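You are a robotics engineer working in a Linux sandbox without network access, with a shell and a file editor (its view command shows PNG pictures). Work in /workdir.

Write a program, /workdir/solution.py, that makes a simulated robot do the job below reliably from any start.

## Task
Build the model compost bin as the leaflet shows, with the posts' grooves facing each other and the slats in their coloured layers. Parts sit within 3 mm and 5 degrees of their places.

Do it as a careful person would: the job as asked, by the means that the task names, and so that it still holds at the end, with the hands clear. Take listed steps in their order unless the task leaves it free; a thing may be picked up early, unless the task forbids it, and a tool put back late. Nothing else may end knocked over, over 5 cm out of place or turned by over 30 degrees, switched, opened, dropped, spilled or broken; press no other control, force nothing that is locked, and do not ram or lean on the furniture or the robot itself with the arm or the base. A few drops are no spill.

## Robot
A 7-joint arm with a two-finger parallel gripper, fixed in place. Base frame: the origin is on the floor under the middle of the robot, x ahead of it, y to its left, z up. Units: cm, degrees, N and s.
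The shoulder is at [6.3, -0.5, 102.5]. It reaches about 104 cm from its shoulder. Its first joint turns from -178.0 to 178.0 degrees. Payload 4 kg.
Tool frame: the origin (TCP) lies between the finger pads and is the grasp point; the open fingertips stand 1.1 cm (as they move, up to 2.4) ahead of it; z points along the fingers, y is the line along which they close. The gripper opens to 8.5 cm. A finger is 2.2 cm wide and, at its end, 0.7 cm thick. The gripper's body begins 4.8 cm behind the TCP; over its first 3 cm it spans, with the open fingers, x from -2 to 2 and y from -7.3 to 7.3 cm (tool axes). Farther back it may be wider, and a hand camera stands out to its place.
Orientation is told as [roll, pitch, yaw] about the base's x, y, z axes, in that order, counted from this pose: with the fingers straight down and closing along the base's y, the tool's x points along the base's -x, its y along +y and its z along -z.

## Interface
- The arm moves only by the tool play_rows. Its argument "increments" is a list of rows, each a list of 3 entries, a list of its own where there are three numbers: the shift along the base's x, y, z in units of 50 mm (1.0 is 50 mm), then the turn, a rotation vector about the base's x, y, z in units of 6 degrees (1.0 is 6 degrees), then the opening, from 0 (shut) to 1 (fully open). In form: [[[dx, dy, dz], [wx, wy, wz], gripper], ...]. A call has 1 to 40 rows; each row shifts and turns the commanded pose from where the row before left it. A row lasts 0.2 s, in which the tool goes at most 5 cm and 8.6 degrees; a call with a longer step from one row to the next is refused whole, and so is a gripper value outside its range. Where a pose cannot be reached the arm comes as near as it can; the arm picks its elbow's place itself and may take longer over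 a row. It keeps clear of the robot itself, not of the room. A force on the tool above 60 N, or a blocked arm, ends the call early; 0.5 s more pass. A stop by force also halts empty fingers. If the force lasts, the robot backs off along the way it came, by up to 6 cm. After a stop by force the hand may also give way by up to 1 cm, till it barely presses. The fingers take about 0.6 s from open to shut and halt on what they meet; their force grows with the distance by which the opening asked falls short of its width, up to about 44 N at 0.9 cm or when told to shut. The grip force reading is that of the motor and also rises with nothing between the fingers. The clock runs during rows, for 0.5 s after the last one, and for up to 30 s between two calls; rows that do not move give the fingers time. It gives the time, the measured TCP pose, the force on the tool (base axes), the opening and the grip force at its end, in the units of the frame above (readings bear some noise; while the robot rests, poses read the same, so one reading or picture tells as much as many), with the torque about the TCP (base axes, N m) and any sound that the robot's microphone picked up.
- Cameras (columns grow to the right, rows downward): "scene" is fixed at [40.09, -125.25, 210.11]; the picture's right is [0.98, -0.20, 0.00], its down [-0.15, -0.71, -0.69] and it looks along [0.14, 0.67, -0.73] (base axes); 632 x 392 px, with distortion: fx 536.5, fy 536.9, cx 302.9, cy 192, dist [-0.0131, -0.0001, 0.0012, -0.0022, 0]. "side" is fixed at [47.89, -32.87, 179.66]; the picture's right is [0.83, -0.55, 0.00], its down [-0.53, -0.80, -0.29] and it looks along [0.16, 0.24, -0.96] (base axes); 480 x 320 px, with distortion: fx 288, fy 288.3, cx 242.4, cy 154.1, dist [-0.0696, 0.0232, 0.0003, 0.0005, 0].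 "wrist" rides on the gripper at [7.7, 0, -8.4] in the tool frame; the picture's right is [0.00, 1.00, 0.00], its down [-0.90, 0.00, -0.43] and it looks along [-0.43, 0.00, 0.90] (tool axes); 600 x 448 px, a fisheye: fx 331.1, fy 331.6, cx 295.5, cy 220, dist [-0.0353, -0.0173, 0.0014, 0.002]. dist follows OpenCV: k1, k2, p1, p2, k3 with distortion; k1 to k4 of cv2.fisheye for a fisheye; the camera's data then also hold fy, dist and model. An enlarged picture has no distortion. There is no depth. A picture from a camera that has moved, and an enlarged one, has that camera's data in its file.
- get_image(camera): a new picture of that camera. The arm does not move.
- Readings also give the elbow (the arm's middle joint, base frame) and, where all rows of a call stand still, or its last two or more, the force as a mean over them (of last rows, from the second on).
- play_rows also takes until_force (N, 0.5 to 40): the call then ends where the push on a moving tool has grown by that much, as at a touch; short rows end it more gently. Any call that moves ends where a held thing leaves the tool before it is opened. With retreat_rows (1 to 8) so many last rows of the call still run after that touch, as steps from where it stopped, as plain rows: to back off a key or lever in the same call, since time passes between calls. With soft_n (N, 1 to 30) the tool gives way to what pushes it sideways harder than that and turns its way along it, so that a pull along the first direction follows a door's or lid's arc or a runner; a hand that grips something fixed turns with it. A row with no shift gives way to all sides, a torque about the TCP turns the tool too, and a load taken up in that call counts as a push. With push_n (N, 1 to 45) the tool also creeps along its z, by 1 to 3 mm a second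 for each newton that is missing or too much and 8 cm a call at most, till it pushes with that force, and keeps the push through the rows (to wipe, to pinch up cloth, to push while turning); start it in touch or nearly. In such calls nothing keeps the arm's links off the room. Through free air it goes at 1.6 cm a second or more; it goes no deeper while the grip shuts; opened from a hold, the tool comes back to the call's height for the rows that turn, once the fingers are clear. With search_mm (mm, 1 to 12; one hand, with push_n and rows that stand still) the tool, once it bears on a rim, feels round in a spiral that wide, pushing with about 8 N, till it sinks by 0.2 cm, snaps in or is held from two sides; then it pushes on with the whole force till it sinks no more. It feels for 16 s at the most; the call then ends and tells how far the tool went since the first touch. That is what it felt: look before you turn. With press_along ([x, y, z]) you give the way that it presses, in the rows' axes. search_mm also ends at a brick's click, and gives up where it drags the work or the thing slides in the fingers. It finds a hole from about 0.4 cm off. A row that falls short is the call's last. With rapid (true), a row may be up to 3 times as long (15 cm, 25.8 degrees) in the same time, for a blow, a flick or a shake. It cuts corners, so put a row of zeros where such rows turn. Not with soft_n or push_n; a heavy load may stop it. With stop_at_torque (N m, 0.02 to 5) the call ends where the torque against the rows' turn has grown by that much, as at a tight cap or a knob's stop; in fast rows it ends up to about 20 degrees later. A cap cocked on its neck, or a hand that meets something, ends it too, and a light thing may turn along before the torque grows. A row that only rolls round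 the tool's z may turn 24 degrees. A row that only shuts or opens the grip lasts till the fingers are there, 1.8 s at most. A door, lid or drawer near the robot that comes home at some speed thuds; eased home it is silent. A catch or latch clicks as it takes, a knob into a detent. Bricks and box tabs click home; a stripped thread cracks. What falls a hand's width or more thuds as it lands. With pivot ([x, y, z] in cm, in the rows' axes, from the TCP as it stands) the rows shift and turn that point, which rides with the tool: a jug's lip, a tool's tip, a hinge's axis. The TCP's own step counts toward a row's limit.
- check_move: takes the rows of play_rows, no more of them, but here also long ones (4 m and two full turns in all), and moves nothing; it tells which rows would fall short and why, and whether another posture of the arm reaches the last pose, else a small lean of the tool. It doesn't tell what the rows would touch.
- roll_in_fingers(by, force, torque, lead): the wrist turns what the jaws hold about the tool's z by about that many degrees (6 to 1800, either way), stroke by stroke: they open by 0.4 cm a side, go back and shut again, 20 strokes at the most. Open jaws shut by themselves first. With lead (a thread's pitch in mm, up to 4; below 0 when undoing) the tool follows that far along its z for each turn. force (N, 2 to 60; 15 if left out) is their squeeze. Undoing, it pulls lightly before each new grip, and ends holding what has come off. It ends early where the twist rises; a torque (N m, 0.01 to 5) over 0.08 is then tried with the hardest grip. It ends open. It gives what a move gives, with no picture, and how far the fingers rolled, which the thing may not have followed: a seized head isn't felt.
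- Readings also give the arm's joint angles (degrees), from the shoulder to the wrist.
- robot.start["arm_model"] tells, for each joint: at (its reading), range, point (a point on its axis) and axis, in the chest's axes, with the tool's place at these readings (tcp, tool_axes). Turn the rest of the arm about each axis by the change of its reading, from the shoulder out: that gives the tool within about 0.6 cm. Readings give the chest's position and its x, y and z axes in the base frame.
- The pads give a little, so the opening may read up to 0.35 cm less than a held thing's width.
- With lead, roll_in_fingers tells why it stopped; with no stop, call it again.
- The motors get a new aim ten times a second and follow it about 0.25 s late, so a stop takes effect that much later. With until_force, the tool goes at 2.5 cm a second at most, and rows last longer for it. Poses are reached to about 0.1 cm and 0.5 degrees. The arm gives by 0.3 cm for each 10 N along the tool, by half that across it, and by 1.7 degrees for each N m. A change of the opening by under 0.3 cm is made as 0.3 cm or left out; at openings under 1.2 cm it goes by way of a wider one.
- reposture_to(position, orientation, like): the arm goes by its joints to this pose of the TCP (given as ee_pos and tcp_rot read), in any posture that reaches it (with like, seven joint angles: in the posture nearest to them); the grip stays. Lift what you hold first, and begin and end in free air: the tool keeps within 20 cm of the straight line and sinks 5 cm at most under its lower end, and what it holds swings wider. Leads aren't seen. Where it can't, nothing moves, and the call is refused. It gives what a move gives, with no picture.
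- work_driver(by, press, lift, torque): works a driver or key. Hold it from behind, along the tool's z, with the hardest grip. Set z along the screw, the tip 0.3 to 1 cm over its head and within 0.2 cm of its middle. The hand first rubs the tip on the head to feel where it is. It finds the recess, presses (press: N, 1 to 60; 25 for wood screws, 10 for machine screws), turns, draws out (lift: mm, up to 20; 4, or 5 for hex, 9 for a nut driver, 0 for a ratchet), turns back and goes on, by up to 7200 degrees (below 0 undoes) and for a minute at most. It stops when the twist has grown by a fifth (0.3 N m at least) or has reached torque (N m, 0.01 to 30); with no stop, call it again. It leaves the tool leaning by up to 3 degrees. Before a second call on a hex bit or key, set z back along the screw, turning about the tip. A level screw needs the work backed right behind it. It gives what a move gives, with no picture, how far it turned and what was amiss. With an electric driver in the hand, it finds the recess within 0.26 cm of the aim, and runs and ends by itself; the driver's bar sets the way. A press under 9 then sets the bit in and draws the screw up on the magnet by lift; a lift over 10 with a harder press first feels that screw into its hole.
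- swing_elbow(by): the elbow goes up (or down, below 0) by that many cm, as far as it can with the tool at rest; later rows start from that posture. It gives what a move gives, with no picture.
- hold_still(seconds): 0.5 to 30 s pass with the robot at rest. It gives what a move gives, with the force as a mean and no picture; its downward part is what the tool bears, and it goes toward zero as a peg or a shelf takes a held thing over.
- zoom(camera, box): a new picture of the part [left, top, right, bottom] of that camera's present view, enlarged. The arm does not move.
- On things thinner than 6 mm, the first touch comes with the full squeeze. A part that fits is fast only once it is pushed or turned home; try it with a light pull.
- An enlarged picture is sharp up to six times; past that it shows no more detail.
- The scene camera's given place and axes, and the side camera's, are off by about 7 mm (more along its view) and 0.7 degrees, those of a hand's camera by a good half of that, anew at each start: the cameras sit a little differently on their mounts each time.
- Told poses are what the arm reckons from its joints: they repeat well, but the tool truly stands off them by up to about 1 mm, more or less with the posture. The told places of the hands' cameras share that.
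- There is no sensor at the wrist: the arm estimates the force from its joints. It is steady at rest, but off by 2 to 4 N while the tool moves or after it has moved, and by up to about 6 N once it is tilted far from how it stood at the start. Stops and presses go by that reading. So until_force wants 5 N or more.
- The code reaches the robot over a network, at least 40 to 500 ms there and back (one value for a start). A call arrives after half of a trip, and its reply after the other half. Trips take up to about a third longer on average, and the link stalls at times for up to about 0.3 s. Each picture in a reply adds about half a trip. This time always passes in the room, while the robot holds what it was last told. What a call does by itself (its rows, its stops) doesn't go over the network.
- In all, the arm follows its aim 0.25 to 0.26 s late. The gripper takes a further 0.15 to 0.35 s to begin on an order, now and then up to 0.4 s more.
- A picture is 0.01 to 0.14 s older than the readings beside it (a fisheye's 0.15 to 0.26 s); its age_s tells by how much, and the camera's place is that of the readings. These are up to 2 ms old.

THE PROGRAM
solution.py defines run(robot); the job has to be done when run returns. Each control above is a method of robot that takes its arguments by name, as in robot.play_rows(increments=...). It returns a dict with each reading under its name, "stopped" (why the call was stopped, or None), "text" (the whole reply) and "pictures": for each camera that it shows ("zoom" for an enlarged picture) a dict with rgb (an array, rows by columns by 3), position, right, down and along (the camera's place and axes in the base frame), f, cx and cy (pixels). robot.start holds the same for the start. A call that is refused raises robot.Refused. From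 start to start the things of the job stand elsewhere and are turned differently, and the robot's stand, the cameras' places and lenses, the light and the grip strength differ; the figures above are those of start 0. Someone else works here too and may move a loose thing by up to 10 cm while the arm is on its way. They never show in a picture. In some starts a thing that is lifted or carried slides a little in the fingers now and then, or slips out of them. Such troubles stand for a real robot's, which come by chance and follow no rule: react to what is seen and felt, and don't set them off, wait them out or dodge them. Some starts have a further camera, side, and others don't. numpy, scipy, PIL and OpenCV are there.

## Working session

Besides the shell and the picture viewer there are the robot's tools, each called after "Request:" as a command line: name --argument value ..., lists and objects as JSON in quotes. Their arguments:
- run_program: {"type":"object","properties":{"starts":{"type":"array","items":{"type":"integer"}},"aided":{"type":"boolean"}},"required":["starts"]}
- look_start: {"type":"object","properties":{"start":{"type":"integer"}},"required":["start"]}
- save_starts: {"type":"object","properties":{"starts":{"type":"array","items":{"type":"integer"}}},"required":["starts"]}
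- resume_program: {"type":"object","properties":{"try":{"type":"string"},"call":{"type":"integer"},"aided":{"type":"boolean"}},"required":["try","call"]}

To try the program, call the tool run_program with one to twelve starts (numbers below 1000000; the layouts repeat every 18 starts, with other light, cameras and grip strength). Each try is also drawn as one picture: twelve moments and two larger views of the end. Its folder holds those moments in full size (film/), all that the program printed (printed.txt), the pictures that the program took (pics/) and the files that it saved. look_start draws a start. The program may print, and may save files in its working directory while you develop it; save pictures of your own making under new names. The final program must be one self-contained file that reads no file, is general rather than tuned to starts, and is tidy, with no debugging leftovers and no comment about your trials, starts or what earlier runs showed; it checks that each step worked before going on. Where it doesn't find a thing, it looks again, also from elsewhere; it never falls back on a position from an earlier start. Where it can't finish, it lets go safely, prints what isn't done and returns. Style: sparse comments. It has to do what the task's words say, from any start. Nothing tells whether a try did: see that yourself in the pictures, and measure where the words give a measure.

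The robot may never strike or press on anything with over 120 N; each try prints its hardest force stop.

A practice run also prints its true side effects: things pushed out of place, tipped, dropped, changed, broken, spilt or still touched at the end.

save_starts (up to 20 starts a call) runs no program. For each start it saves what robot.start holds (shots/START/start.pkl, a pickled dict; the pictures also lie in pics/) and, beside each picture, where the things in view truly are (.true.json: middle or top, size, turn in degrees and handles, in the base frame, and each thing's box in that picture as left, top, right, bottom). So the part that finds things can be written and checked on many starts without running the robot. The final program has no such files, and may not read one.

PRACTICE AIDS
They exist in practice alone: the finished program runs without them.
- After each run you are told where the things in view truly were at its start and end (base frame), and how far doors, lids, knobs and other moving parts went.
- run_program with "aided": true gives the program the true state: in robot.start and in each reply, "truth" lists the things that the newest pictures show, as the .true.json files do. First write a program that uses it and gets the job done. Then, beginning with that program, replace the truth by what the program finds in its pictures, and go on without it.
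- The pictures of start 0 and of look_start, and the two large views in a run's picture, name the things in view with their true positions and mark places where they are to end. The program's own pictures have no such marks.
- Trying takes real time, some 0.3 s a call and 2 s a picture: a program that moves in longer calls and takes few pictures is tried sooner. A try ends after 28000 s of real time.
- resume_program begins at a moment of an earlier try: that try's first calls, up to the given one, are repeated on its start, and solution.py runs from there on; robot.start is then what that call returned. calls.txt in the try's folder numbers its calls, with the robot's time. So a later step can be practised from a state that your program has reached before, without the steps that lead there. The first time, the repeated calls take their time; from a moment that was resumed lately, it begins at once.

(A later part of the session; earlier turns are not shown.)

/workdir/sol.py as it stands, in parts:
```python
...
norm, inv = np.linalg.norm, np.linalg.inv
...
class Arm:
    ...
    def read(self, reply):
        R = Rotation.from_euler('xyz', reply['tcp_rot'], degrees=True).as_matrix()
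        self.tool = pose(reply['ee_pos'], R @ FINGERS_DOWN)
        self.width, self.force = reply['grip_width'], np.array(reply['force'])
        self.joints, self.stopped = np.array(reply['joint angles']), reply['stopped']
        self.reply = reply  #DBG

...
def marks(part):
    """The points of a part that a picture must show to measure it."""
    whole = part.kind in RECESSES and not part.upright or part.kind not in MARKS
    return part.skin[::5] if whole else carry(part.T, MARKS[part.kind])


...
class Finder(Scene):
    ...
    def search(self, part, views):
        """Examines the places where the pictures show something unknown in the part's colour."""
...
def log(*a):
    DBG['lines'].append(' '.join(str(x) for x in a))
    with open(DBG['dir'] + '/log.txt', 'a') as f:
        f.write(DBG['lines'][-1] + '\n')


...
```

View /workdir/view/ends.png

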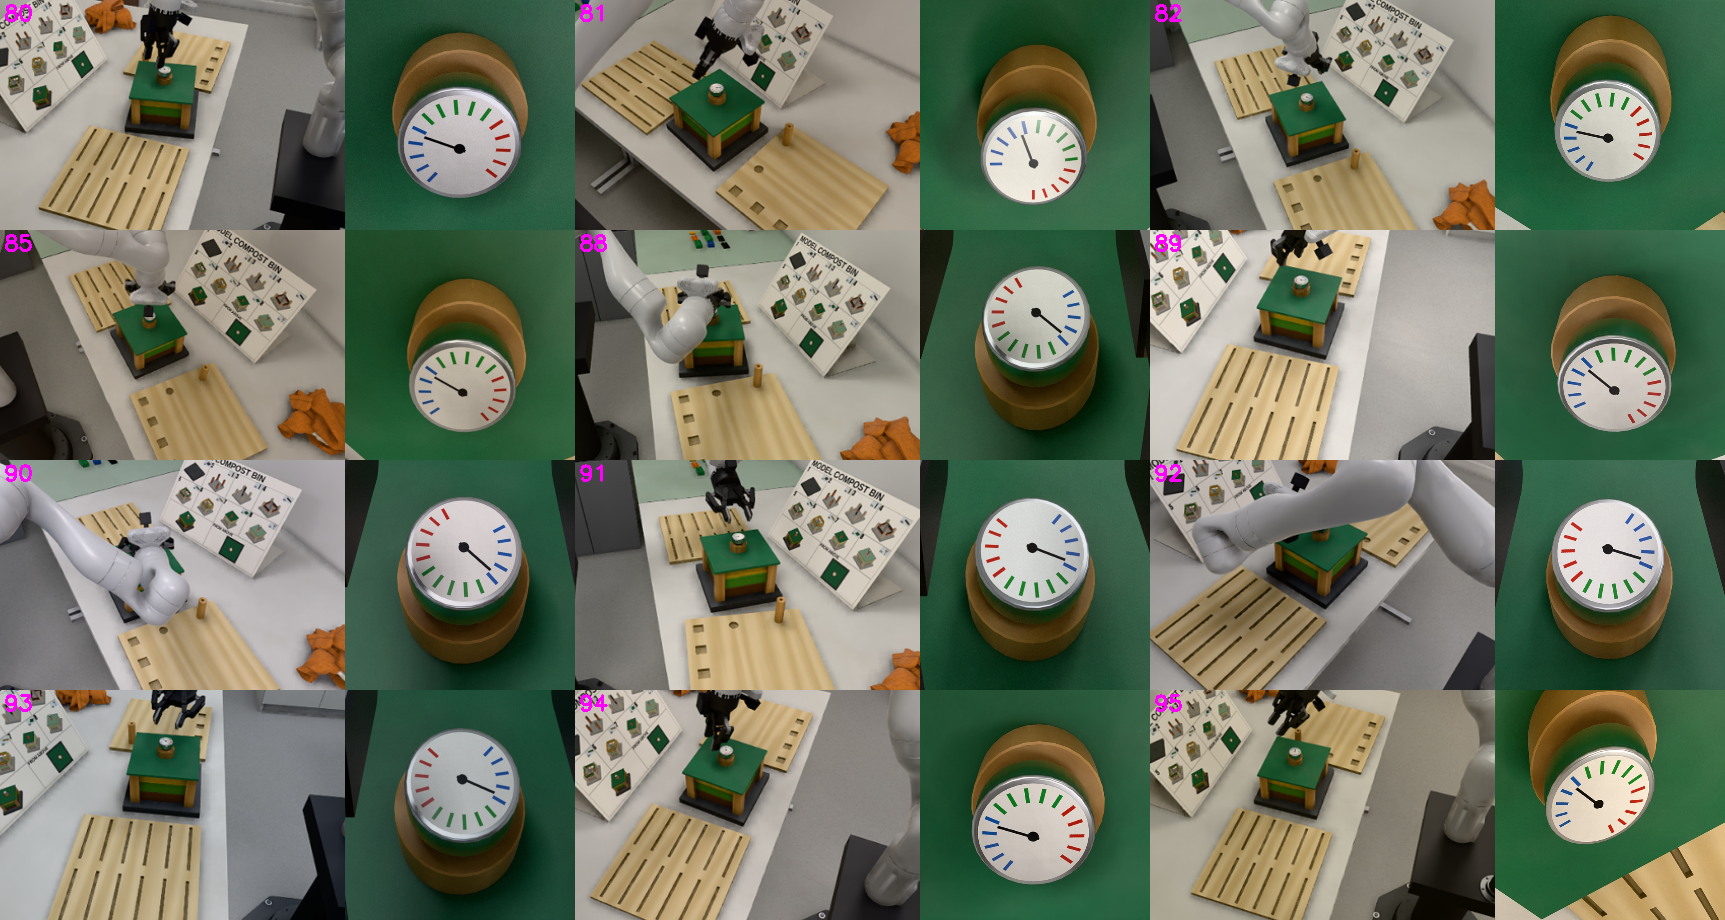

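```bash
cd /workdir && cat src/a_geom.py src/c_detect.py
```

```text
"""Builds the model compost bin. Units: cm, degrees, N."""
import contextlib
import itertools
from collections import namedtuple

import cv2
import numpy as np
from scipy import ndimage, optimize, sparse
from scipy.sparse.csgraph import dijkstra
from scipy.spatial.transform import Rotation

norm, inv = np.linalg.norm, np.linalg.inv
UP = np.array([0.0, 0.0, 1.0])


# ---------------------------------------------------------------- geometry

def spin(vector):
    return cv2.Rodrigues(np.radians(np.array(vector, float)))[0]


def rx(angle):
    return spin([angle, 0, 0])


def ry(angle):
    return spin([0, angle, 0])


def rz(angle):
    return spin([0, 0, angle])


def pose(place=(0, 0, 0), axes=np.eye(3)):
    T = np.eye(4)
    T[:3, :3], T[:3, 3] = axes, place
    return T


def turned(axes):
    return pose(axes=axes)


def shifted(T, by):
    return pose(by) @ T


def raised(T, by):
    return shifted(T, by * UP)


def carry(T, points):
    return np.asarray(points, float) @ T[:3, :3].T + T[:3, 3]


def nudged(T, step):
    return T @ pose(step[:3], spin(step[3:]))


def difference(A, B):
    """Shift and rotation vector that lead from pose A to pose B, in the base's axes."""
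    return B[:3, 3] - A[:3, 3], Rotation.from_matrix(B[:3, :3] @ A[:3, :3].T).as_rotvec(degrees=True)


def nearest(poses, T):
    return min(poses, key=lambda S: norm(difference(S, T)[1]))


def between(A, B, share):
    shift, turn = difference(A, B)
    return pose(A[:3, 3] + share * shift, spin(share * turn) @ A[:3, :3])


def bearing(v):
    return np.degrees(np.arctan2(v[..., 1], v[..., 0]))


def slant(v):
    return np.degrees(np.arctan2(np.hypot(v[..., 0], v[..., 1]), v[..., 2]))


def unit(v):
    return v / norm(v, axis=-1, keepdims=True)


def block(x, y, z):
    low, high = np.array([x, y, z], float).T
    return pose((low + high) / 2), (high - low) / 2, False


def rod(radius, z):
    return pose([0, 0, (z[0] + z[1]) / 2]), np.array([radius, radius, (z[1] - z[0]) / 2]), True


def placed(T, solids, grow=0.0):
    return [(T @ S, half + grow, is_round) for S, half, is_round in solids]


class Solids:
    """A set of boxes and cylinders."""

    def __init__(self, solids):
        self.solids = list(solids)
        frames = np.array([s[0] for s in solids])
        self.axes, self.centre = frames[:, :3, :3], frames[:, None, :3, 3]
        self.half = np.array([s[1] for s in solids])[:, None]
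        self.round = np.array([s[2] for s in solids])

    def plus(self, solids):
        return Solids(self.solids + solids)

    def distances(self, points, which=slice(None)):
        q = np.abs((points - self.centre[which]) @ self.axes[which])
        r = self.round[which]
        q[r, :, 0] = np.hypot(q[r, :, 0], q[r, :, 1])
        q -= self.half[which]
        q[r, :, 1] = -np.inf
        return norm(np.maximum(q, 0), axis=2) + np.minimum(q.max(2), 0)

    def gap(self, points, enough=3.0):
        """Least distance of the points from the solids, up to `enough`."""
        extent = (np.abs(self.axes) * self.half).sum(2) + enough
        centre = self.centre[:, 0]
        points = points[points[:, 2] < (centre + extent)[:, 2].max()]
        if not len(points):
            return enough
        near = ((centre - extent < points.max(0)) & (centre + extent > points.min(0))).all(1)
        return min(enough, self.distances(points, near).min()) if near.any() else enough

    def hit(self, origins, ways):
        """How far along each way, in its own lengths, the first solid lies."""
        origins, ways = np.broadcast_arrays(origins, ways)
        if len(ways) > 3000:
            return np.concatenate([self.hit(origins[k:k + 3000], ways[k:k + 3000]) for k in range(0, len(ways), 3000)])
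        o, d = (origins - self.centre) @ self.axes, ways @ self.axes + 1e-12
        first, second = (-self.half - o) / d, (self.half - o) / d
        enter, leave = np.minimum(first, second), np.maximum(first, second)
        r = self.round
        a, b = (d[r, :, :2] ** 2).sum(2), (d[r, :, :2] * o[r, :, :2]).sum(2)
        root = b * b - a * ((o[r, :, :2] ** 2).sum(2) - self.half[r, :, 0] ** 2)
        root = np.where(root > 0, np.sqrt(np.abs(root)), -1.0)
        enter[r, :, 0], leave[r, :, 0] = (-b - root) / a, (-b + root) / a
        enter = np.maximum(enter.max(2), 0)
        return np.where(enter < leave.min(2), enter, np.inf).min(0)

    def hide(self, eye, points):
        return self.hit(eye, points - eye) < 1


def strokes(corners, piece, closed=True):
    """Short line segments along a polygon, leaving out its corners."""
    corners = np.array(corners, float)
    out = []
    for a, b in list(zip(corners, np.roll(corners, -1, 0)))[:None if closed else -1]:
        length = norm(b - a)
        rim = min(0.15, 0.12 * piece / length + 0.03 / length)
        p = a + np.linspace(rim, 1 - rim, max(1, round(length / piece)) + 1)[:, None] * (b - a)
        out.append(np.stack([p[:-1], p[1:]], 1))
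    return np.concatenate(out)


def rectangle(a, b, z, x=0.0, y=0.0):
    return [[x + a, y + b, z], [x - a, y + b, z], [x - a, y - b, z], [x + a, y - b, z]]


def ring(radius, z, n=24):
    a = np.arange(n + 1) * 2 * np.pi / n
    radius *= 1 + (np.pi / n) ** 2 / 3
    p = np.stack([radius * np.cos(a), radius * np.sin(a), np.full(n + 1, z)], 1)
    return np.stack([p[:-1], p[1:]], 1)


def skin(solids, spacing):
    """Points on the surfaces of solids."""
    out = []
    for S, half, is_round in solids:
        ticks = [np.linspace(-h, h, int(np.ceil(2 * h / spacing)) + 1) for h in half]
        if is_round:
            p = np.concatenate([ring(half[0], z, max(6, int(7 * half[0] / spacing)))[:, 0] for z in ticks[2]])
        else:
            p = np.array(list(itertools.product(*ticks)))
            p = p[(np.abs(p) > half - 1e-6).any(1)]
        out.append(carry(S, p))
    return np.concatenate(out)


def patches(solid, count=450):
    """Points on a solid, and their normals scaled by the area that each stands for."""
    S, half, is_round = solid
    cells = np.maximum(2, np.round(half * np.sqrt(count / 2 / (half @ np.roll(half, 1))))).astype(int)
    ticks = [((np.arange(n) + 0.5) / n * 2 - 1) * h for n, h in zip(cells, half)]
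    points, normals = [], []
    for axis, side in itertools.product(range(3), (-1, 1)):
        p = np.array(list(itertools.product(*[[side * half[k]] if k == axis else ticks[k] for k in range(3)])))
        normal = np.tile(side * np.eye(3)[axis], (len(p), 1))
        if is_round:
            p[:, :2] *= (np.abs(p[:, :2]).max(1) / (norm(p[:, :2], axis=1) + 1e-9))[:, None]
            normal = np.pi / 4 * (normal if axis == 2 else unit(p * [1, 1, 0]))
        points.append(carry(S, p))
        normals.append(normal * 4 * half.prod() / half[axis] / len(p))
    return np.concatenate(points), np.concatenate(normals)


class Shape:
    def __init__(self, solids, lines, core=None):
        self.solids, self.lines = solids, np.concatenate(lines)
        self.core = Solids(placed(np.eye(4), core or solids, -0.012))
        self.skin = skin(solids, 0.8)
        self.middle = (self.skin.min(0) + self.skin.max(0)) / 2
        self.points, self.normals = patches(solids[0])

    def facets(self, T, eye):
        """Surface points in pose T, and the area that each shows to an eye."""
        points = carry(T, self.points)
        return points, np.maximum(0, (self.normals @ T[:3, :3].T * unit(eye - points)).sum(1))

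    def edges(self, eye):
        """The edge segments that an eye (in the shape's frame) sees."""
        lines = [self.lines]
        for S, (radius, _, h), is_round in self.solids:
            if is_round and norm(eye[:2]) > radius:
                for side in (1, -1):
                    a = np.arctan2(eye[1], eye[0]) + side * np.arccos(radius / norm(eye[:2]))
                    p = S[:3, 3] + [radius * np.cos(a), radius * np.sin(a), 0]
                    lines.append(strokes([p - h * UP, p + h * UP], min(h, 1.1), False))
        lines = np.concatenate(lines)
        return lines[~self.core.hide(eye, lines.mean(1))]


class Plank(Shape):
    """A board on edge, with its long edges bevelled."""

    def __init__(self, length, thickness, height, bevel):
        a, b = length / 2 - 0.02, thickness / 2

        def long_edges(y, z):
            return [strokes([[-a, v, w], [a, v, w]], 1.2, False) for v in (-y, y) for w in (z, height - z)]

        ends = [strokes([[x, y, 0.2], [x, y, height - 0.2]], 1.0, False) for x in (-a, a) for y in (-b, b)]
        tips = [strokes([[x, 0.08 - b, z], [x, b - 0.08, z]], 0.11, False) for x in (-a, a) for z in (0.04, height - 0.04)]
        super().__init__([block((-length / 2, length / 2), (-b, b), (0, height))], long_edges(b, bevel) + ends + tips,
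                         [block((-a, a), (-b, b), (bevel, height - bevel))])
        self.outline = np.concatenate(long_edges(b - bevel, 0) + ends)
        self.body = self.core.plus(placed(np.eye(4), [block((-a, a), (bevel - b, b - bevel), (0, height))], -0.012))

    def edges(self, eye):
        """Seen on its face, only its outline shows well."""
        if abs(eye[1]) < abs(eye[2] - self.middle[2]):
            return super().edges(eye)
        return self.outline[np.isinf(self.body.hit(eye, self.outline.mean(1) - eye))]


# ---------------------------------------------------------------- the kit

TABLE = 74.0
BASE_H, SOCKET_DEPTH, PITCH, BOARD_H, SLOT_DEPTH = 2.2, 1.5, 7.0, 1.2, 0.8
POST_H, TUBE_H, SLAT_H, LID_H, COLLAR_H, LID_FOOT = 11.1, 14.5, 3.2, 0.8, 2.0, 0.4
DIAL_R, DIAL_H, STEM_R, STEM_L, REST_TILT, HOLDER_H = 1.8, 1.2, 0.22, 7.0, 14.0, 7.2
COLOURS = ('brown', 'green', 'yellow')
CORNERS = [(-1, -1), (1, -1), (1, 1), (-1, 1)]
POST_SECTION = [(1.2, 1.2), (0.35, 1.2), (0.35, 0.6), (-0.35, 0.6), (-0.35, 1.2), (-1.2, 1.2), (-1.2, -1.2),
                (1.2, -1.2), (1.2, -0.35), (0.6, -0.35), (0.6, 0.35), (1.2, 0.35)]


def post_edges():
    """The grooves are open at the top and end above the foot."""
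    lines = [strokes([[*p, POST_H] for p in POST_SECTION], 0.45), strokes(rectangle(1.2, 1.2, 0), 0.45)]
    lines += [strokes([[x, y, 0 if abs(x) == abs(y) else SOCKET_DEPTH], [x, y, POST_H]], 0.9, False) for x, y in POST_SECTION]
    return lines + [strokes([[*POST_SECTION[k], SOCKET_DEPTH] for k in ends], 0.25, False) for ends in ((1, 4), (8, 11))]


SHAPES = {
    'base': Shape([block((-10, 10), (-10, 10), (-BASE_H, 0))],
                  [strokes(rectangle(10, 10, 0), 2.0), ring(1.15, 0, 12)]
                  + [strokes(rectangle(1.25, 1.25, 0, PITCH * a, PITCH * b), 0.8) for a, b in CORNERS]),
    'post': Shape([block((-1.2, 1.2), (-1.2, 1.2), (0, POST_H))], post_edges()),
    'tube': Shape([rod(1.1, (0, TUBE_H))], [ring(1.1, 0), ring(1.1, TUBE_H), ring(0.55, TUBE_H, 12)]),
    'slat': Plank(12.7, 0.6, SLAT_H, 0.15),
    'lid': Shape([block((-8.7, 8.7), (-8.7, 8.7), (0, LID_H)), rod(2.2, (-LID_FOOT, LID_H + COLLAR_H))],
                 [strokes(rectangle(8.7, 8.7, z), 1.2) for z in (0, LID_H)]
                 + [ring(2.2, LID_H + 0.02), ring(2.2, LID_H + COLLAR_H), ring(1.2, LID_H + COLLAR_H)]),
    'thermometer': Shape([rod(DIAL_R, (0, DIAL_H)), rod(STEM_R, (0.6 - STEM_L, 0))],
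                         [ring(DIAL_R, 0), ring(DIAL_R, DIAL_H)]),
    'holder': Shape([rod(1.1, (0, HOLDER_H))], [ring(1.1, 0.02), ring(1.1, HOLDER_H), ring(0.32, HOLDER_H, 8)]),
    'socket': Shape([block((-1, 1), (-1, 1), (-1, -0.5))], [strokes(rectangle(1.27, 1.27, 0), 0.35)]),
    'hole': Shape([block((-0.5, 0.5), (-0.5, 0.5), (-1, -0.5))], [ring(1.15, 0)]),
    'slot': Shape([block((-6, 6), (-0.2, 0.2), (-1, -0.5))], [strokes(rectangle(6.46, 0.38, 0), 0.4)]),
}
SHAPES['rack'] = SHAPES['tray'] = Shape([block((-15, 15), (-15.2, 15.2), (-BOARD_H, 0))], [strokes(rectangle(15, 15.2, 0), 2.0)])


# ---------------------------------------------------------------- finding things by colour

CELL = 0.2
GROUND = np.stack(np.meshgrid(np.arange(24, 96, CELL), np.arange(-80, 64, CELL), [0.0], indexing='ij'), -1)[:, :, 0]
# Ranges, with their softness, of redness, blueness and brightness.
MATERIALS = {
    'base': ((-0.06, 0.14, 0.06), (-0.14, 0.18, 0.08), (0.26, 0.62, 0.08)),
    'wood': ((0.12, 0.26, 0.05), (-0.55, -0.16, 0.08), (0.5, 2, 0.1)),
    'post': ((0.25, 0.58, 0.04), (-1.5, -0.25, 0.1), (0.16, 2, 0.1)),
    'lid': ((-3, -0.27, 0.1), (-0.62, 0.1, 0.1), (-1, 2, 0.1)),
    'brown': ((0.27, 0.78, 0.08), (-4, 1, 0.1), (-1, 0.38, 0.08)),
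    'green': ((-0.78, -0.08, 0.1), (-4, -0.55, 0.1), (-1, 2, 0.1)),
    'yellow': ((0.17, 0.37, 0.06), (-4, -0.75, 0.15), (0.2, 2, 0.08)),
}
ALIKE = {'post': ('post', 'yellow', 'brown'), 'yellow': ('yellow', 'post'), 'brown': ('brown', 'post', 'tube'),
         'tube': ('tube', 'brown'), 'green': ('green',), 'lid': ('lid', 'green')}


def band(x, low, high, soft):
    return np.clip((x - low) / soft + 0.5, 0, 1) * np.clip((high - x) / soft + 0.5, 0, 1)


def table_white(views):
    """The colour of the white table; its hue is taken from where the pictures are not overexposed."""
    samples = []
    for v in views:
        uv = v.project(GROUND[60:300:4, 50:620:4] + TABLE * UP)
        samples.append(v.sample(v.image, uv)[v.covers(uv)])
    table = np.concatenate(samples)
    low, high = table.min(1), table.max(1)
    grey = table[(high < 248) & (low > 0.75 * high) & (low > 0.55 * np.percentile(low, 80))]
    hue = np.median(grey / grey[:, 1:2], 0)
    return hue * np.median(table[(low >= np.percentile(low, 70)) & (low <= np.percentile(low, 92))] / hue, 0).max()


def tint(view, material):
    """How well each pixel matches a material, judged against the white of the table."""
    grain = float(np.clip(view.focal[0] / 500, 1, 2.5))
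    r, g, b = cv2.split((cv2.GaussianBlur(view.image, (0, 0), 0.7 * grain) + 2) / (view.white + 2))
    red, blue = np.log(r / g) + 0.1 * g, np.log(b / g)
    if material == 'tube':
        return band(r - g, -0.04, 0.05, 0.02) * band(g - b, -1, 0.11, 0.03) * band(g, -1, 0.29, 0.06)
    reds, blues, greens = MATERIALS[material]
    return band(red, *reds) * band(blue, *blues) * band(g, *greens)


def strange_edges(view, outlines):
    """How dense round each pixel the sharp edges are that the known outlines do not account for."""
    def slope(blur):
        smooth = cv2.GaussianBlur(np.log(view.image + 100), (0, 0), blur)
        return np.hypot(cv2.Sobel(smooth, -1, 1, 0), cv2.Sobel(smooth, -1, 0, 1)).mean(2)

    cm, grain = view.focal[0] / (view.eye[2] - TABLE), view.focal[0] / 500
    unknown, uv = np.ones(view.size[::-1], np.float32), view.project(outlines)
    cv2.polylines(unknown, uv[view.covers(uv, -200).all(1)].astype(np.int32), False, 0, int(0.6 * cm))
    fine = slope(grain)
    sharp = np.clip((fine - 1.3 * slope(3 * grain) - 2 * np.median(fine)) / 0.04 - 0.25, 0, 1) * unknown
    return cv2.GaussianBlur(sharp, (0, 0), 0.4 * cm)


def colour_share(views, material, shape, T, others):
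    """The share of a shape's visible surface that has the material's colour."""
    matching, total = 0.0, 0.5
    for v in views:
        points, area = shape.facets(T, v.eye)
        uv = v.project(points)
        area = area * (v.covers(uv) & ~Solids(v.hand + list(others)).hide(v.eye, points))
        matching, total = matching + area @ v.sample(tint(v, material), uv), total + area.sum()
    return matching / total


def unobstructed(view, z, solids):
    """The coarse cells of a plane in whose direction the picture shows none of the solids."""
    points = GROUND[1::3, 1::3] + z * UP
    free = view.covers(view.project(points), 8)
    free[free] = ~Solids(solids).hide(view.eye, view.eye + 1.5 * (points[free] - view.eye))
    return cv2.erode(free.astype(np.float32), np.ones((3, 3)))


def plan_view(views, cue, heights, known=()):
    """Map over the table of where the pictures agree at the given heights on a material, or on another cue."""
    total = weight = 1e-4
    for v in views:
        match = np.sqrt(cue(v) if callable(cue) else tint(v, cue))
        for z in heights:
            if z not in v.plans:
                points = GROUND[1::3, 1::3] + z * UP
                sharpness = np.minimum(v.scale(points) / 6, 2.0) ** 3
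                v.plans[z] = v.project(points).astype(np.float32), (unobstructed(v, z, v.hand) * sharpness).astype(np.float32)
            uv, w = v.plans[z]
            uv, w = (cv2.resize(a, GROUND.shape[1::-1]) for a in (uv, w * unobstructed(v, z, known) if known else w))
            total, weight = total + w * v.sample(match, uv), weight + w
    return ((total / (weight + 0.05)) ** 2).astype(np.float32)


def peaks(plan, half, yaws, count, least=0.2, contrast=0.8):
    """Places and turns at which a rectangle of the given half size stands out in a map."""
    n = int((np.hypot(*half) + 1) / CELL) + 2
    offsets = np.stack(np.meshgrid(*[np.arange(-n, n + 1) * CELL] * 2, indexing='ij'), -1)
    score, turn = np.full(plan.shape, -1.0), np.zeros(plan.shape)
    for yaw in yaws:
        out = (np.abs(offsets @ rz(yaw)[:2, :2]) - half).max(-1)
        inside, around = band(out, -99, 0, CELL), band(out, 0, 1, CELL)
        match = cv2.filter2D(plan, -1, inside / inside.sum() - contrast * around / around.sum())
        score, turn = np.maximum(score, match), np.where(match > score, yaw, turn)
    found = []
    while len(found) < count and score.max() > least:
        at = np.unravel_index(score.argmax(), score.shape)
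        T = pose(GROUND[at], rz(turn[at]))
        found.append((T, float(score[at])))
        score[(np.abs(carry(inv(T), GROUND)[..., :2]) < 2 * np.array(half) + 0.6).all(-1)] = -1
    return found


def covered(view, solids):
    """The pixels of an enlarged picture that show one of the solids."""
    uv = np.stack(np.meshgrid(*[np.arange(2.5, n, 6) for n in view.size]), -1)
    rays = np.dstack([(uv - view.centre) / view.focal, np.ones(uv.shape[:2])]) @ view.axes.T
    hit = np.isfinite(Solids(solids).hit(view.eye, rays.reshape(-1, 3))).reshape(uv.shape[:2])
    return cv2.resize(hit.astype(np.float32), view.rgb.shape[1::-1])


def evidence(view, material, alike, screens):
    """For each pixel, how much it speaks for or against a thing of the material that is not yet known."""
    vote = tint(view, material) - 0.45
    vote = np.where(covered(view, view.hand + screens) > 0.2, np.maximum(vote, 0), vote) * (covered(view, view.hand + alike) < 0.2)
    vote[[0, -1]] = vote[:, [0, -1]] = 0
    return cv2.GaussianBlur(vote, (0, 0), 2.0)


def lump(views, votes, centre, world):
    """Middle and axes (shortest first) of the largest piece of free space near a centre that all pictures vote for."""
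    ticks = np.arange(-11, 11.1, 0.4)
    grid = np.stack(np.meshgrid(ticks, ticks, np.arange(0.2, 20, 0.4), indexing='ij'), -1) + [*centre[:2], TABLE]
    opinions = np.array([v.sample(vote, v.project(grid)) for v, vote in zip(views, votes)])
    full = (np.maximum(opinions, 0) + 2 * np.minimum(opinions, 0)).sum(0) > 0.7
    full[full] = world.distances(grid[full]).min(0) > 0
    pieces, count = ndimage.label(full, np.ones((3, 3, 3)))
    points = grid[pieces == np.bincount(pieces.ravel())[1:].argmax() + 1] if count else []
    if len(points) < 20:
        return None
    return points.mean(0), np.linalg.eigh(np.cov(points.T))[1].T


def cover_best(views, votes, shape, T, floor, penalty):
    """The pose near T in which the shape's outlines hold the most votes, and their sum."""
    frame = pose(carry(T, shape.middle))
    rest = inv(frame) @ T

    def loss(x):
        S = nudged(frame, x) @ rest
        total = 40 * penalty(S)
        for v, vote in zip(views, votes):
            points, area = shape.facets(S, v.eye)
            total -= (area * np.clip((points[:, 2] - floor) / 0.3 + 0.5, 0, 1)) @ v.sample(vote, v.project(points))
        return total

    best = optimize.minimize(loss, np.zeros(6), method='Nelder-Mead', options=dict(
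        initial_simplex=np.r_[np.zeros((1, 6)), np.diag([0.8, 0.8, -0.8, 12, 12, 12])], xatol=0.1, fatol=0.02, maxfev=450))
    return nudged(frame, best.x) @ rest, -best.fun
```

```bash
cd /workdir && cat src/e_plan.py; sed -n 276,292p src/f_scene.py
```

```text
# ---------------------------------------------------------------- grasps and paths

class Part:
    """A thing in pose T; `hints` are poses to try first if it gets lost. It is `parked` if no way to the bin was open."""

    def __init__(self, kind, T, colour=None):
        self.kind, self.shape, self.T, self.colour = kind, SHAPES[kind], T, colour
        self.hints, self.parked = [], False
        self.name = '%s %s' % (colour, kind) if colour else kind
        self.material = colour or ('post' if kind == 'holder' else kind)

    def solids(self, grow=0.0):
        return placed(self.T, self.shape.solids, grow)

    @property
    def skin(self):
        return carry(self.T, self.shape.skin)

    @property
    def middle(self):
        return carry(self.T, self.shape.middle)

    @property
    def upright(self):
        return slant(self.T[:3, 2]) < 8


def backed(T, by):
    return shifted(T, -by * T[:3, 2])


def resting(shape, axes):
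    """The pose with these axes that has the shape on the ground, its middle over the origin."""
    T = turned(axes) @ pose(-shape.middle)
    return raised(T, -carry(T, shape.skin)[:, 2].min())


def about_middle(kind, turns):
    middle = SHAPES[kind].middle
    return np.array([pose(middle, R) @ pose(-middle) for R in turns])


def yaws(n):
    return np.array([turned(rz(360 * k / n)) for k in range(n)])


# Turns that bring each part onto itself.
TWINS = {'post': yaws(1), 'tube': yaws(24), 'lid': yaws(4), 'thermometer': yaws(24),
         'slat': about_middle('slat', [rz(0), rz(180), rx(180), ry(180)])}
FLIP = {kind: about_middle(kind, [rx(180)])[0] for kind in TWINS}
# Turns that change no more than where a post has its grooves.
POST_TURNS = np.r_[yaws(4), yaws(4) @ FLIP['post']]
# A tool pose in the frame of a part; the fields may be arrays.
Grasp = namedtuple('Grasp', 'G width cost')
PLAY, BACK_OFF = 1.4, 5.0


def family(width, headings, leans, contacts, frames=yaws(1)):
    """Grasps through contacts given as point, depth between the fingers and cost."""
    return [Grasp(F @ backed(pose(point, attitude(heading, lean)), fingertip(width) - depth), width, cost)
            for F in frames for heading in headings for lean in leans for point, depth, cost in contacts]


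def grasps_of(kind):
    all_round = range(0, 360, 15)
    if kind in ('post', 'tube'):
        length, width, headings, step = (POST_H, 2.4, all_round[::6], 5) if kind == 'post' else (TUBE_H, 2.2, all_round, 10)
        grasps = family(width, headings, range(-120, 121, step), [
            ([0, 0, length - down], depth, 0.4 * (3 - depth) + 0.2 * (down - 1.5))
            for down in (1.5, 4.5) for depth in (3.0, 1.0, 0.3, -0.3)])
        if kind == 'post':
            grasps += family(width, headings, range(-70, 71, 5), [([0, 0, length - 1.5], 1.0, 6.0)], [FLIP[kind]])
    elif kind == 'slat':
        grasps = family(0.6, (0, 180), range(-65, 66, 5), [
            ([x, 0, SLAT_H - down], 1.0, (x / 2.5) ** 2 + cost)
            for x in np.arange(-4, 4.1, 0.5) for down, cost in ((0.8, 0), (0.5, 0.3), (0.2, 0.6), (-0.25, 8))], TWINS[kind][::2])
        for lean in range(-70, 71, 5):
            grasps += family(SLAT_H, (0, 180), [lean], [
                ([x, 0, 1.1 * abs(np.sin(np.radians(lean))) - reach], 0.0, (x / 4) ** 2 + 1.5 - reach)
                for x in range(-4, 5, 2) for reach in (0.15, 0.7, 1.4)], TWINS[kind][::2] @ pose(SLAT_H / 2 * UP, rx(90)))
    elif kind == 'lid':
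        grasps = family(4.4, all_round, range(-20, 21, 5), [([0, 0, LID_H + up], 1.0, up - 1.3) for up in (1.35, 1.55, 1.75)])
    else:
        stem_in_view = [*range(-48, 7, 6), *range(72, 121, 6)]
        grasps = family(2 * DIAL_R, all_round, stem_in_view, [([0, 0, z], 1.0, 2 * z - 1.2) for z in (0.6, 1.0, 1.3)])
        grasps += family(2 * STEM_R, all_round, range(82, 181, 7), [
            ([0, 0, z], depth, 2 + 4 * (1 - depth) ** 2) for z in (-1.7, -2.4, -3.5, -4.7, -5.9) for depth in (0.0, 0.3, 0.8)])
    return Grasp(*map(np.array, zip(*grasps)))


GRASPS = {kind: grasps_of(kind) for kind in TWINS}


def effort(T, rise):
    """Cost of working in these tool poses and above them; the camera sees worse from below."""
    lean = 180 - slant(T[..., :3, 2])
    cost = (lean / 35) ** 2 * np.where(T[..., 2, 0] > -0.02, 1, 2.5) + 4 * np.log1p((T[..., 2, 1] / 0.3) ** 2)
    able = lean < 75
    cost[able] += strain(T[able]) + 0.5 * strain(raised(T[able], rise))
    return np.where(able, cost, np.inf)


def cramped(world, poses, width):
    gap = 0.6
    for T in poses:
        gap = world.gap(carry(T, hand_skin(width)), gap)
        if gap < 0.12:
            return np.inf
    return 3 * ((0.6 - gap) / 0.45) ** 2


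def best_transfer(T, lift, grasps, goals, extras, drop, pick_world, place_world, bound):
    """Cost, grasp and goal's index of the cheapest way for a part from T to a goal. With T None it is already held."""
    costs = grasps.cost + (0 if T is None else effort(T @ grasps.G, lift))
    usable = np.flatnonzero(costs < bound)
    costs = costs[usable] + [effort(goal @ grasps.G[usable], drop + 1.5) + extra for goal, extra in zip(goals, extras)]
    best, picks, tried = None, {}, 0
    for option in np.argsort(costs, None):
        cost, index, k = costs.flat[option], option // len(usable), usable[option % len(usable)]
        if cost >= bound or tried > 1500:
            break
        G, width = grasps.G[k], grasps.width[k]
        if k not in picks:
            picks[k] = 0 if T is None else cramped(
                pick_world, [backed(T @ G, d) for d in (0, 1, 2.5, BACK_OFF)] + [raised(T @ G, lift)], width + PLAY)
        cost += picks[k]
        if cost < bound:
            tried += 1
            cost += cramped(place_world, [raised(goals[index] @ G, h) for h in np.linspace(0, drop + 1, 5)], width + 0.8)
        if cost < bound:
            bound, best = cost, (cost, Grasp(G, width, 0.0), index)
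    return best


def lifted(T, height):
    """The pose at a greater height, drawn towards the robot if it would be out of reach."""
    T = raised(T, max(0.0, height - T[2, 3]))
    inward = unit((SHOULDER - T[:3, 3]) * [1, 1, 0])
    return next((S for d in range(0, 16) for S in [shifted(T, d * inward)] if strain(S) < np.inf), None)


def line(*poses):
    out = []
    for A, B in zip(poses, poses[1:]):
        shift, turn = difference(A, B)
        out += [between(A, B, s) for s in np.linspace(0, 1, int(max(norm(shift) / 1.5, norm(turn) / 4.5)) + 2)[1:]]
    return out


def clear(path, body, world, margin):
    return all(world.gap(carry(T, body), 2.0) >= margin for T in path)


def hop(start, goal, body, world, margin):
    """A direct way to a pose nearby."""
    shift, turn = difference(start, goal)
    if norm(shift[:2]) < 9 and norm(turn) < 35:
        for path in ([goal], [raised(start, max(0, shift[2])), raised(goal, max(0, -shift[2])), goal]):
            if clear(line(start, *path), body, world, margin) and strain(np.array(path)).max() < np.inf:
                return path
    return None


def high_route(start, goal, body, world, margin, ceiling):
    """Poses that lead the body (points in the tool's frame) over everything."""
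    for extra in (0, 3, 6, 10):
        a, b = (lifted(T, ceiling + extra + T[2, 3] - carry(T, body)[:, 2].min()) for T in (start, goal))
        if a is None or b is None:
            continue
        qa, qb = joints_for(a), joints_for(b)
        n = int(max(norm(a[:3, 3] - b[:3, 3]) / 3.3, np.abs(qb - qa).max() / 5.5, norm(difference(a, b)[1]) / 6)) + 1
        swing = [tool_for(q) for q in np.linspace(qa, qb, n + 1)]
        if clear(swing, body, world, 1.5) and clear(line(start, a) + line(b, goal), body, world, margin):
            return swing + [goal]
    return None


def cheapest_walk(cost, height, ends):
    """Lattice nodes (turn, x, y) of the cheapest way between two of them."""
    cost[:, [0, -1]] = cost[:, :, [0, -1]] = np.inf
    strides = np.array(cost.strides) // cost.itemsize
    steps = np.array([(1, 0, 0), (0, 1, 0), (0, 0, 1), (0, 1, 1), (0, 1, -1)])
    a = np.flatnonzero(cost < np.inf)[:, None].repeat(len(steps), 1)
    b = np.minimum(a + steps @ strides, cost.size - 1)
    weight = (norm(steps, axis=1) + np.abs(height.flat[a] - height.flat[b])) * (cost.flat[a] + cost.flat[b])
    edge = weight < np.inf
    first, last = ends @ strides
    onward = dijkstra(sparse.csr_matrix((weight[edge], (a[edge], b[edge])), (cost.size,) * 2), False, last, True)[1]
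    walk = [first]
    while onward[walk[-1]] >= 0:
        walk.append(onward[walk[-1]])
    return np.unravel_index(walk, cost.shape) if walk[-1] == last else None


def low_route(start, goal, body, world, margin, load, hazard):
    """Poses that keep a load close over what it passes, and away from bad places to fall."""
    qa, qb = joints_for(start), joints_for(goal)
    if np.isnan(qa + qb).any():
        return None
    n = int(max(np.abs(qb - qa)[4:].max(), norm(difference(start, goal)[1])) / 12) + 1
    ground = GROUND[::round(1 / CELL), ::round(1 / CELL)]
    origins = ground.reshape(-1, 3) + 200 * UP
    relief = 200 - Solids(placed(np.eye(4), world.solids, 1.8)).hit(origins, -UP).reshape(ground.shape[:2])
    ends = np.round([T[:2, 3] - ground[0, 0, :2] for T in (start, goal)]).astype(int)
    corner = np.maximum(ends.min(0) - 22, 0)
    xs, ys = (np.arange(a, b) for a, b in zip(corner, np.minimum(ends.max(0) + 23, relief.shape)))
    heights, costs = [], []
    for q in np.linspace(qa, qb, n + 1):
        R = tool_for(q)[:3, :3]
        points = body @ R.T
        points = points[np.argsort(points[:, 2])]
        cells, lowest = np.unique(np.round(points[:, :2]).astype(int), axis=0, return_index=True)
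        heights.append(np.max([relief.take(xs + x, 0, mode='clip').take(ys + y, 1, mode='clip') - z
                               for (x, y), z in zip(cells, points[lowest, 2])], 0))
        T = np.tile(turned(R), (len(xs), len(ys), 1, 1))
        T[..., :3, 3] = ground[np.ix_(xs, ys)] + heights[-1][..., None] * UP
        fall = heights[-1] + (load @ R[2]).min() - TABLE
        costs.append(1 + (fall / 5) ** 2 + hazard(T[..., :3, 3] + R @ load.mean(0)) + strain(T))
    walk = cheapest_walk(np.array(costs), np.array(heights), np.c_[[0, n], ends - corner])
    if walk is None:
        return None
    turn, x, y = ndimage.gaussian_filter1d(np.array(walk, float), 1.5, mode='nearest')
    z = ndimage.maximum_filter1d(np.array(heights)[walk], 5)
    places = np.c_[x, y, z] + [*corner + ground[0, 0, :2], 0]
    path = [pose(p, tool_for(qa + (qb - qa) * k / n)[:3, :3]) for p, k in zip(places[1:-1:2], turn[1:-1:2])]
    path = [raised(start, max(0, z[0] - start[2, 3])), *path, raised(goal, max(0, z[-1] - goal[2, 3])), goal]
    return path if clear(line(start, *path), body, world, min(margin, 0.7)) else None
        for _ in range(2):
            if self.unsure:
                self.survey(next(self.asides))
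                self.unsure = any(self.missing(*k) > 0 for k in KIT)
        self.lost, self.unsure = {}, False

    def survey(self, aside):
        views = self.overview(aside)
        (self.check_base if self.calibrated else self.find_base)(views)
        spots = [p.T for p in self.fixtures if p.kind in FLAT]
        if len(spots) < 2:
            wood = sum(plan_view(views, t, [BOARD_TOP]) for t in ('wood', 'lid', 'post') + COLOURS).clip(0, 1)
            found = peaks(wood, (15, 15.2), range(-45, 45, 3), 2, 0.4)
            spots = sorted((raised(T, self.base.T[2, 3] - BASE_H + BOARD_H) for T, _ in found), key=lambda T: -T[1, 3])
        for T in spots:
            views += self.views_of(carry(T, rectangle(17, 17, 0)), [
                (0, 12, 0, 42), (0, 26, 9 + aside, 40), (0, 26, -9 + aside, 40), (0, -4, 0, 40)], 1.0)
```

```bash
cd /workdir && cat > t_slip.py <<'E'
import glob,re,numpy as np
n=0
for f in sorted(glob.glob('runs/0[12]*/log.txt')):
    if f<'runs/015': continue
    L=open(f).read().splitlines(); last=None
    for i,l in enumerate(L):
        if l.startswith('== ') and 'cost' in l: last=l; marks=[]; n+=1
        elif last and (' grip ' in l or 'lowered' in l or 'squared' in l or 'carry' in l): marks.append(l.split()[0] if 'grip' not in l else 'grip')
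        if 'TROUBLE a part slipped' in l and last:
            m=re.search(r'(\w+ slat|post|tube|lid|thermometer) \[ *([-\d.]+) +([-\d.]+) +([-\d.]+) *\] z',last); p=np.array(m.groups()[1:],float)
            q=np.array(re.findall(r'[-\d.]+',l.split('[')[-1]),float)
            t0=float(re.search(r' t ([\d.]+)',last)[1]); t1=float(re.search(r' t ([\d.]+)',l)[1])
            k=next((x for x in L[i:i+60] if 'keep' in x),'')
            print(f.split('/')[1],m[1],'d %.0f up %.0f dt %.0f'%(np.linalg.norm((q-p)[:2]),q[2]-p[2],t1-t0),marks,re.sub(' +',' ',k)[:60])
print(n,'moves')
E
python t_slip.py
```

```text
017_start13 brown slat d 2 up 8 dt 29 ['carry']  keep brown slat 0.63 gap -0.16 [63.25 12.93 75.74] [ 0.51 -
017_start3 yellow slat d 0 up 6 dt 18 []  keep yellow slat 0.92 gap -0.66 [58.58 10.94 75.97] [ 0.01 
017_start3 yellow slat d 14 up 5 dt 25 ['carry']  keep yellow slat 0.59 gap -0.16 [68.89 9.3 75.56] [ 0.01 1.
017_start4 brown slat d 13 up 8 dt 23 ['carry']  keep brown slat 0.66 gap -0.36 [51.33 3.75 76.73] [-0.11 0.
017_start4 green slat d 28 up 12 dt 28 ['carry']  keep green slat 0.84 gap -0.04 [ 68.22 -15.7 75.58] [ 0.06 
017_start4 green slat d 39 up 6 dt 31 ['carry']  keep green slat 0.84 gap 0.00 [ 70.26 -11.22 75.61] [-0.3 0
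017_start4 yellow slat d 16 up 5 dt 22 ['carry']  keep yellow slat 0.95 gap -0.24 [63.09 12.92 76.79] [-0.01 
017_start4 yellow slat d 1 up 5 dt 24 ['carry']  keep yellow slat 0.70 gap -0.33 [53.75 7.53 75.69] [ 0.92 -
017_start5 brown slat d 1 up 6 dt 17 []  keep brown slat 0.64 gap -0.73 [63.54 21.97 76.39] [0.01 1.
017_start5 green slat d 2 up 6 dt 18 []  keep green slat 0.88 gap -0.73 [48.46 36.22 76.36] [ 0.01 -
017_start5 yellow slat d 1 up 5 dt 17 []  keep yellow slat 0.86 gap -0.73 [68.52 36.82 75.89] [-0. 1.
017_start7 brown slat d 1 up 5 dt 21 []  keep brown slat 0.77 gap -0.72 [58.73 10.96 76.01] [ 0. 1. 
017_start7 green slat d 33 up 12 dt 28 ['carry']  keep green slat 0.84 gap -0.23 [65.75 -1.62 76.25] [-0.08 0
017_start7 thermometer d 13 up 6 dt 26 ['carry']  keep thermometer 0.13 gap 0.25 [ 55.77 -27.38 76.65] [-0.02
017_start8 post d 44 up 8 dt 42 ['carry']  keep post 0.88 gap 0.01 [49.94 1.41 81.94] [ 0.18 -0.98 -0.
017_start8 brown slat d 1 up 6 dt 28 []  keep brown slat 0.70 gap -0.69 [62.83 20.61 76.05] [ 0.01 1
017_start8 brown slat d 1 up 5 dt 20 []  keep brown slat 0.68 gap -0.60 [47.89 20.82 76.06] [ 0. 1. 
017_start8 green slat d 2 up 5 dt 21 []  keep green slat 0.70 gap -0.67 [57.84 20.74 76.07] [-0.01 -
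017_start8 yellow slat d 28 up 16 dt 24 ['carry']  keep yellow slat 0.55 gap 0.18 [64.88 -2.66 74.51] [-0.16 0
019_start16 brown slat d 16 up 9 dt 26 ['carry']  keep brown slat 0.89 gap -0.00 [ 68.02 -11.93 75.11] [-0.11
019_start16 brown slat d 5 up 5 dt 25 ['carry']  keep brown slat 0.99 gap 0.00 [ 49.82 -43.18 75.66] [-0.47 
019_start16 brown slat d 4 up 4 dt 26 ['carry']  keep brown slat 0.97 gap -0.01 [ 46.76 -40.88 75.65] [ 0.28
019_start17 post d 11 up 12 dt 31 ['carry']  keep post 0.89 gap -0.40 [60.43 -9.01 81.71] [0.9 0.01 0.43
019_start6 post d 25 up 9 dt 78 ['carry', 'grip', 'lowered']  keep post 0.92 gap -0.01 [46.06 1.52 77.41] [ 0. 0. -1.] [-
019_start6 brown slat d 1 up 6 dt 27 []  keep brown slat 0.79 gap 0.02 [62.35 15.37 75.53] [-0.03 -1
019_start6 brown slat d 6 up 5 dt 32 []  keep brown slat 0.78 gap 0.02 [66.89 11.87 75.53] [ 0.02 1.
019_start6 brown slat d 4 up 6 dt 28 []  keep brown slat 0.90 gap 0.01 [62.88 16.99 75.52] [ 0.05 -1
019_start6 yellow slat d 0 up 5 dt 22 []  keep yellow slat 0.93 gap -0.46 [43.59 31.52 75.95] [-0.01 
020_start39 green slat d 24 up 6 dt 28 ['carry']  keep green slat 0.76 gap -0.03 [71.61 7.49 75.56] [0.94 0.3
020_start39 yellow slat d 0 up 6 dt 21 []  keep yellow slat 0.97 gap -0.57 [73.4 26.66 75.95] [-0. 1. 
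020_start42 brown slat d 16 up 16 dt 29 ['carry']  keep brown slat 0.84 gap -0.07 [62.98 -0.2 75.59] [ 0.09 -1
020_start42 brown slat d 1 up 6 dt 26 []  keep brown slat 0.48 gap -0.63 [48.56 16.14 75.61] [0.03 1.
020_start42 brown slat d 2 up 5 dt 34 []  keep brown slat 0.83 gap -0.05 [49. 17. 75.51] [0.25 0.97 0
020_start42 yellow slat d 20 up 2 dt 30 ['carry']  keep yellow slat 0.87 gap 0.05 [66.22 -8.76 74.36] [ 1. 0.0
020_start43 brown slat d 1 up 6 dt 19 []  keep brown slat 0.72 gap -0.54 [38.56 10.95 75.97] [-0. 1. 
020_start43 green slat d 15 up 6 dt 24 ['carry']  keep green slat 0.86 gap -0.05 [56.03 18.4 76.86] [-0.04 1.
020_start43 lid d 11 up 4 dt 24 ['carry']  keep lid 0.92 gap -0.04 [ 50.58 -39.95 76.87] [ 0.89 -0.45 
020_start49 brown slat d 1 up 6 dt 22 []  keep brown slat 0.83 gap -0.63 [48.5 16.18 76.39] [0. 1. 0.
020_start49 yellow slat d 0 up 6 dt 16 []  keep yellow slat 0.74 gap -0.62 [63.59 31.59 75.47] [-0. -1
020_start53 brown slat d 2 up 5 dt 20 []  keep brown slat 0.69 gap -0.47 [78.43 15.86 76.05] [-0. -1.
020_start53 brown slat d 2 up 8 dt 21 ['carry']  keep brown slat 0.79 gap -0.08 [60.05 14.41 76.85] [-0.18 0
021_start57 brown slat d 1 up 6 dt 21 []  keep brown slat 0.63 gap -0.63 [48.5 11.13 76.39] [-0.01 1.
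021_start64 green slat d 29 up 10 dt 25 ['carry']  keep green slat 0.88 gap -0.11 [66. 2.02 76.85] [ 0.04 1. -
021_start67 brown slat d 6 up 7 dt 33 ['carry']  keep brown slat 0.77 gap -0.09 [68.1 10.69 76.76] [-0.06 1.
021_start70 brown slat d 20 up 16 dt 31 ['carry', 'grip']  keep brown slat 0.64 gap -0.02 [ 68.71 -17.84 75.64] [0.13 
022_start75 yellow slat d 28 up 13 dt 84 ['carry', 'grip', 'lowered', 'grip', 'lowered', 'grip', 'lowered', 'grip']  keep yellow slat 0.76 gap -0.33 [ 59.35 -15.97 82.51] [ 0.4
022_start84 green slat d 3 up 6 dt 22 ['carry']  keep green slat 0.84 gap -0.10 [59.85 20.86 76.77] [0.2 0.9
024_start75 green slat d 4 up 5 dt 29 ['carry']  keep green slat 0.83 gap -0.63 [53.24 26.29 76.43] [ 0.01 1
024_start75 yellow slat d 0 up 6 dt 17 []  keep yellow slat 0.92 gap -0.54 [48.51 26.7 76.06] [ 0. 1. 
025_start75 yellow slat d 3 up 5 dt 30 ['carry']  keep yellow slat 0.79 gap 0.01 [57.59 7.56 75.63] [-0.82 -0
025_start75 yellow slat d 22 up 5 dt 24 ['carry']  keep yellow slat 0.79 gap -0.03 [55.42 8.54 75.59] [-0.95 0
028_start91 yellow slat d 0 up 5 dt 18 []  keep yellow slat 0.90 gap -0.49 [68.37 26.6 76.04] [-0.01 -
028_start91 thermometer d 3 up 11 dt 26 ['carry']  keep thermometer 0.26 gap -0.31 [ 66.83 -28.96 75.9 ] [ 0.0
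028_start92 post d 25 up 6 dt 34 ['carry']  keep post 0.93 gap -0.04 [ 64.72 -31.75 80.76] [ 0.97 -0.24
028_start92 brown slat d 3 up 8 dt 31 ['carry']  keep brown slat 0.71 gap -0.10 [53.71 14.91 76.76] [ 0.19 0
028_start92 green slat d 1 up 6 dt 27 []  keep green slat 0.89 gap -0.62 [58.54 31.39 76.33] [ 0. -1.
028_start93 yellow slat d 0 up 6 dt 23 []  keep yellow slat 0.92 gap -0.51 [68.48 26.71 75.98] [-0. 1.
1623 moves
```

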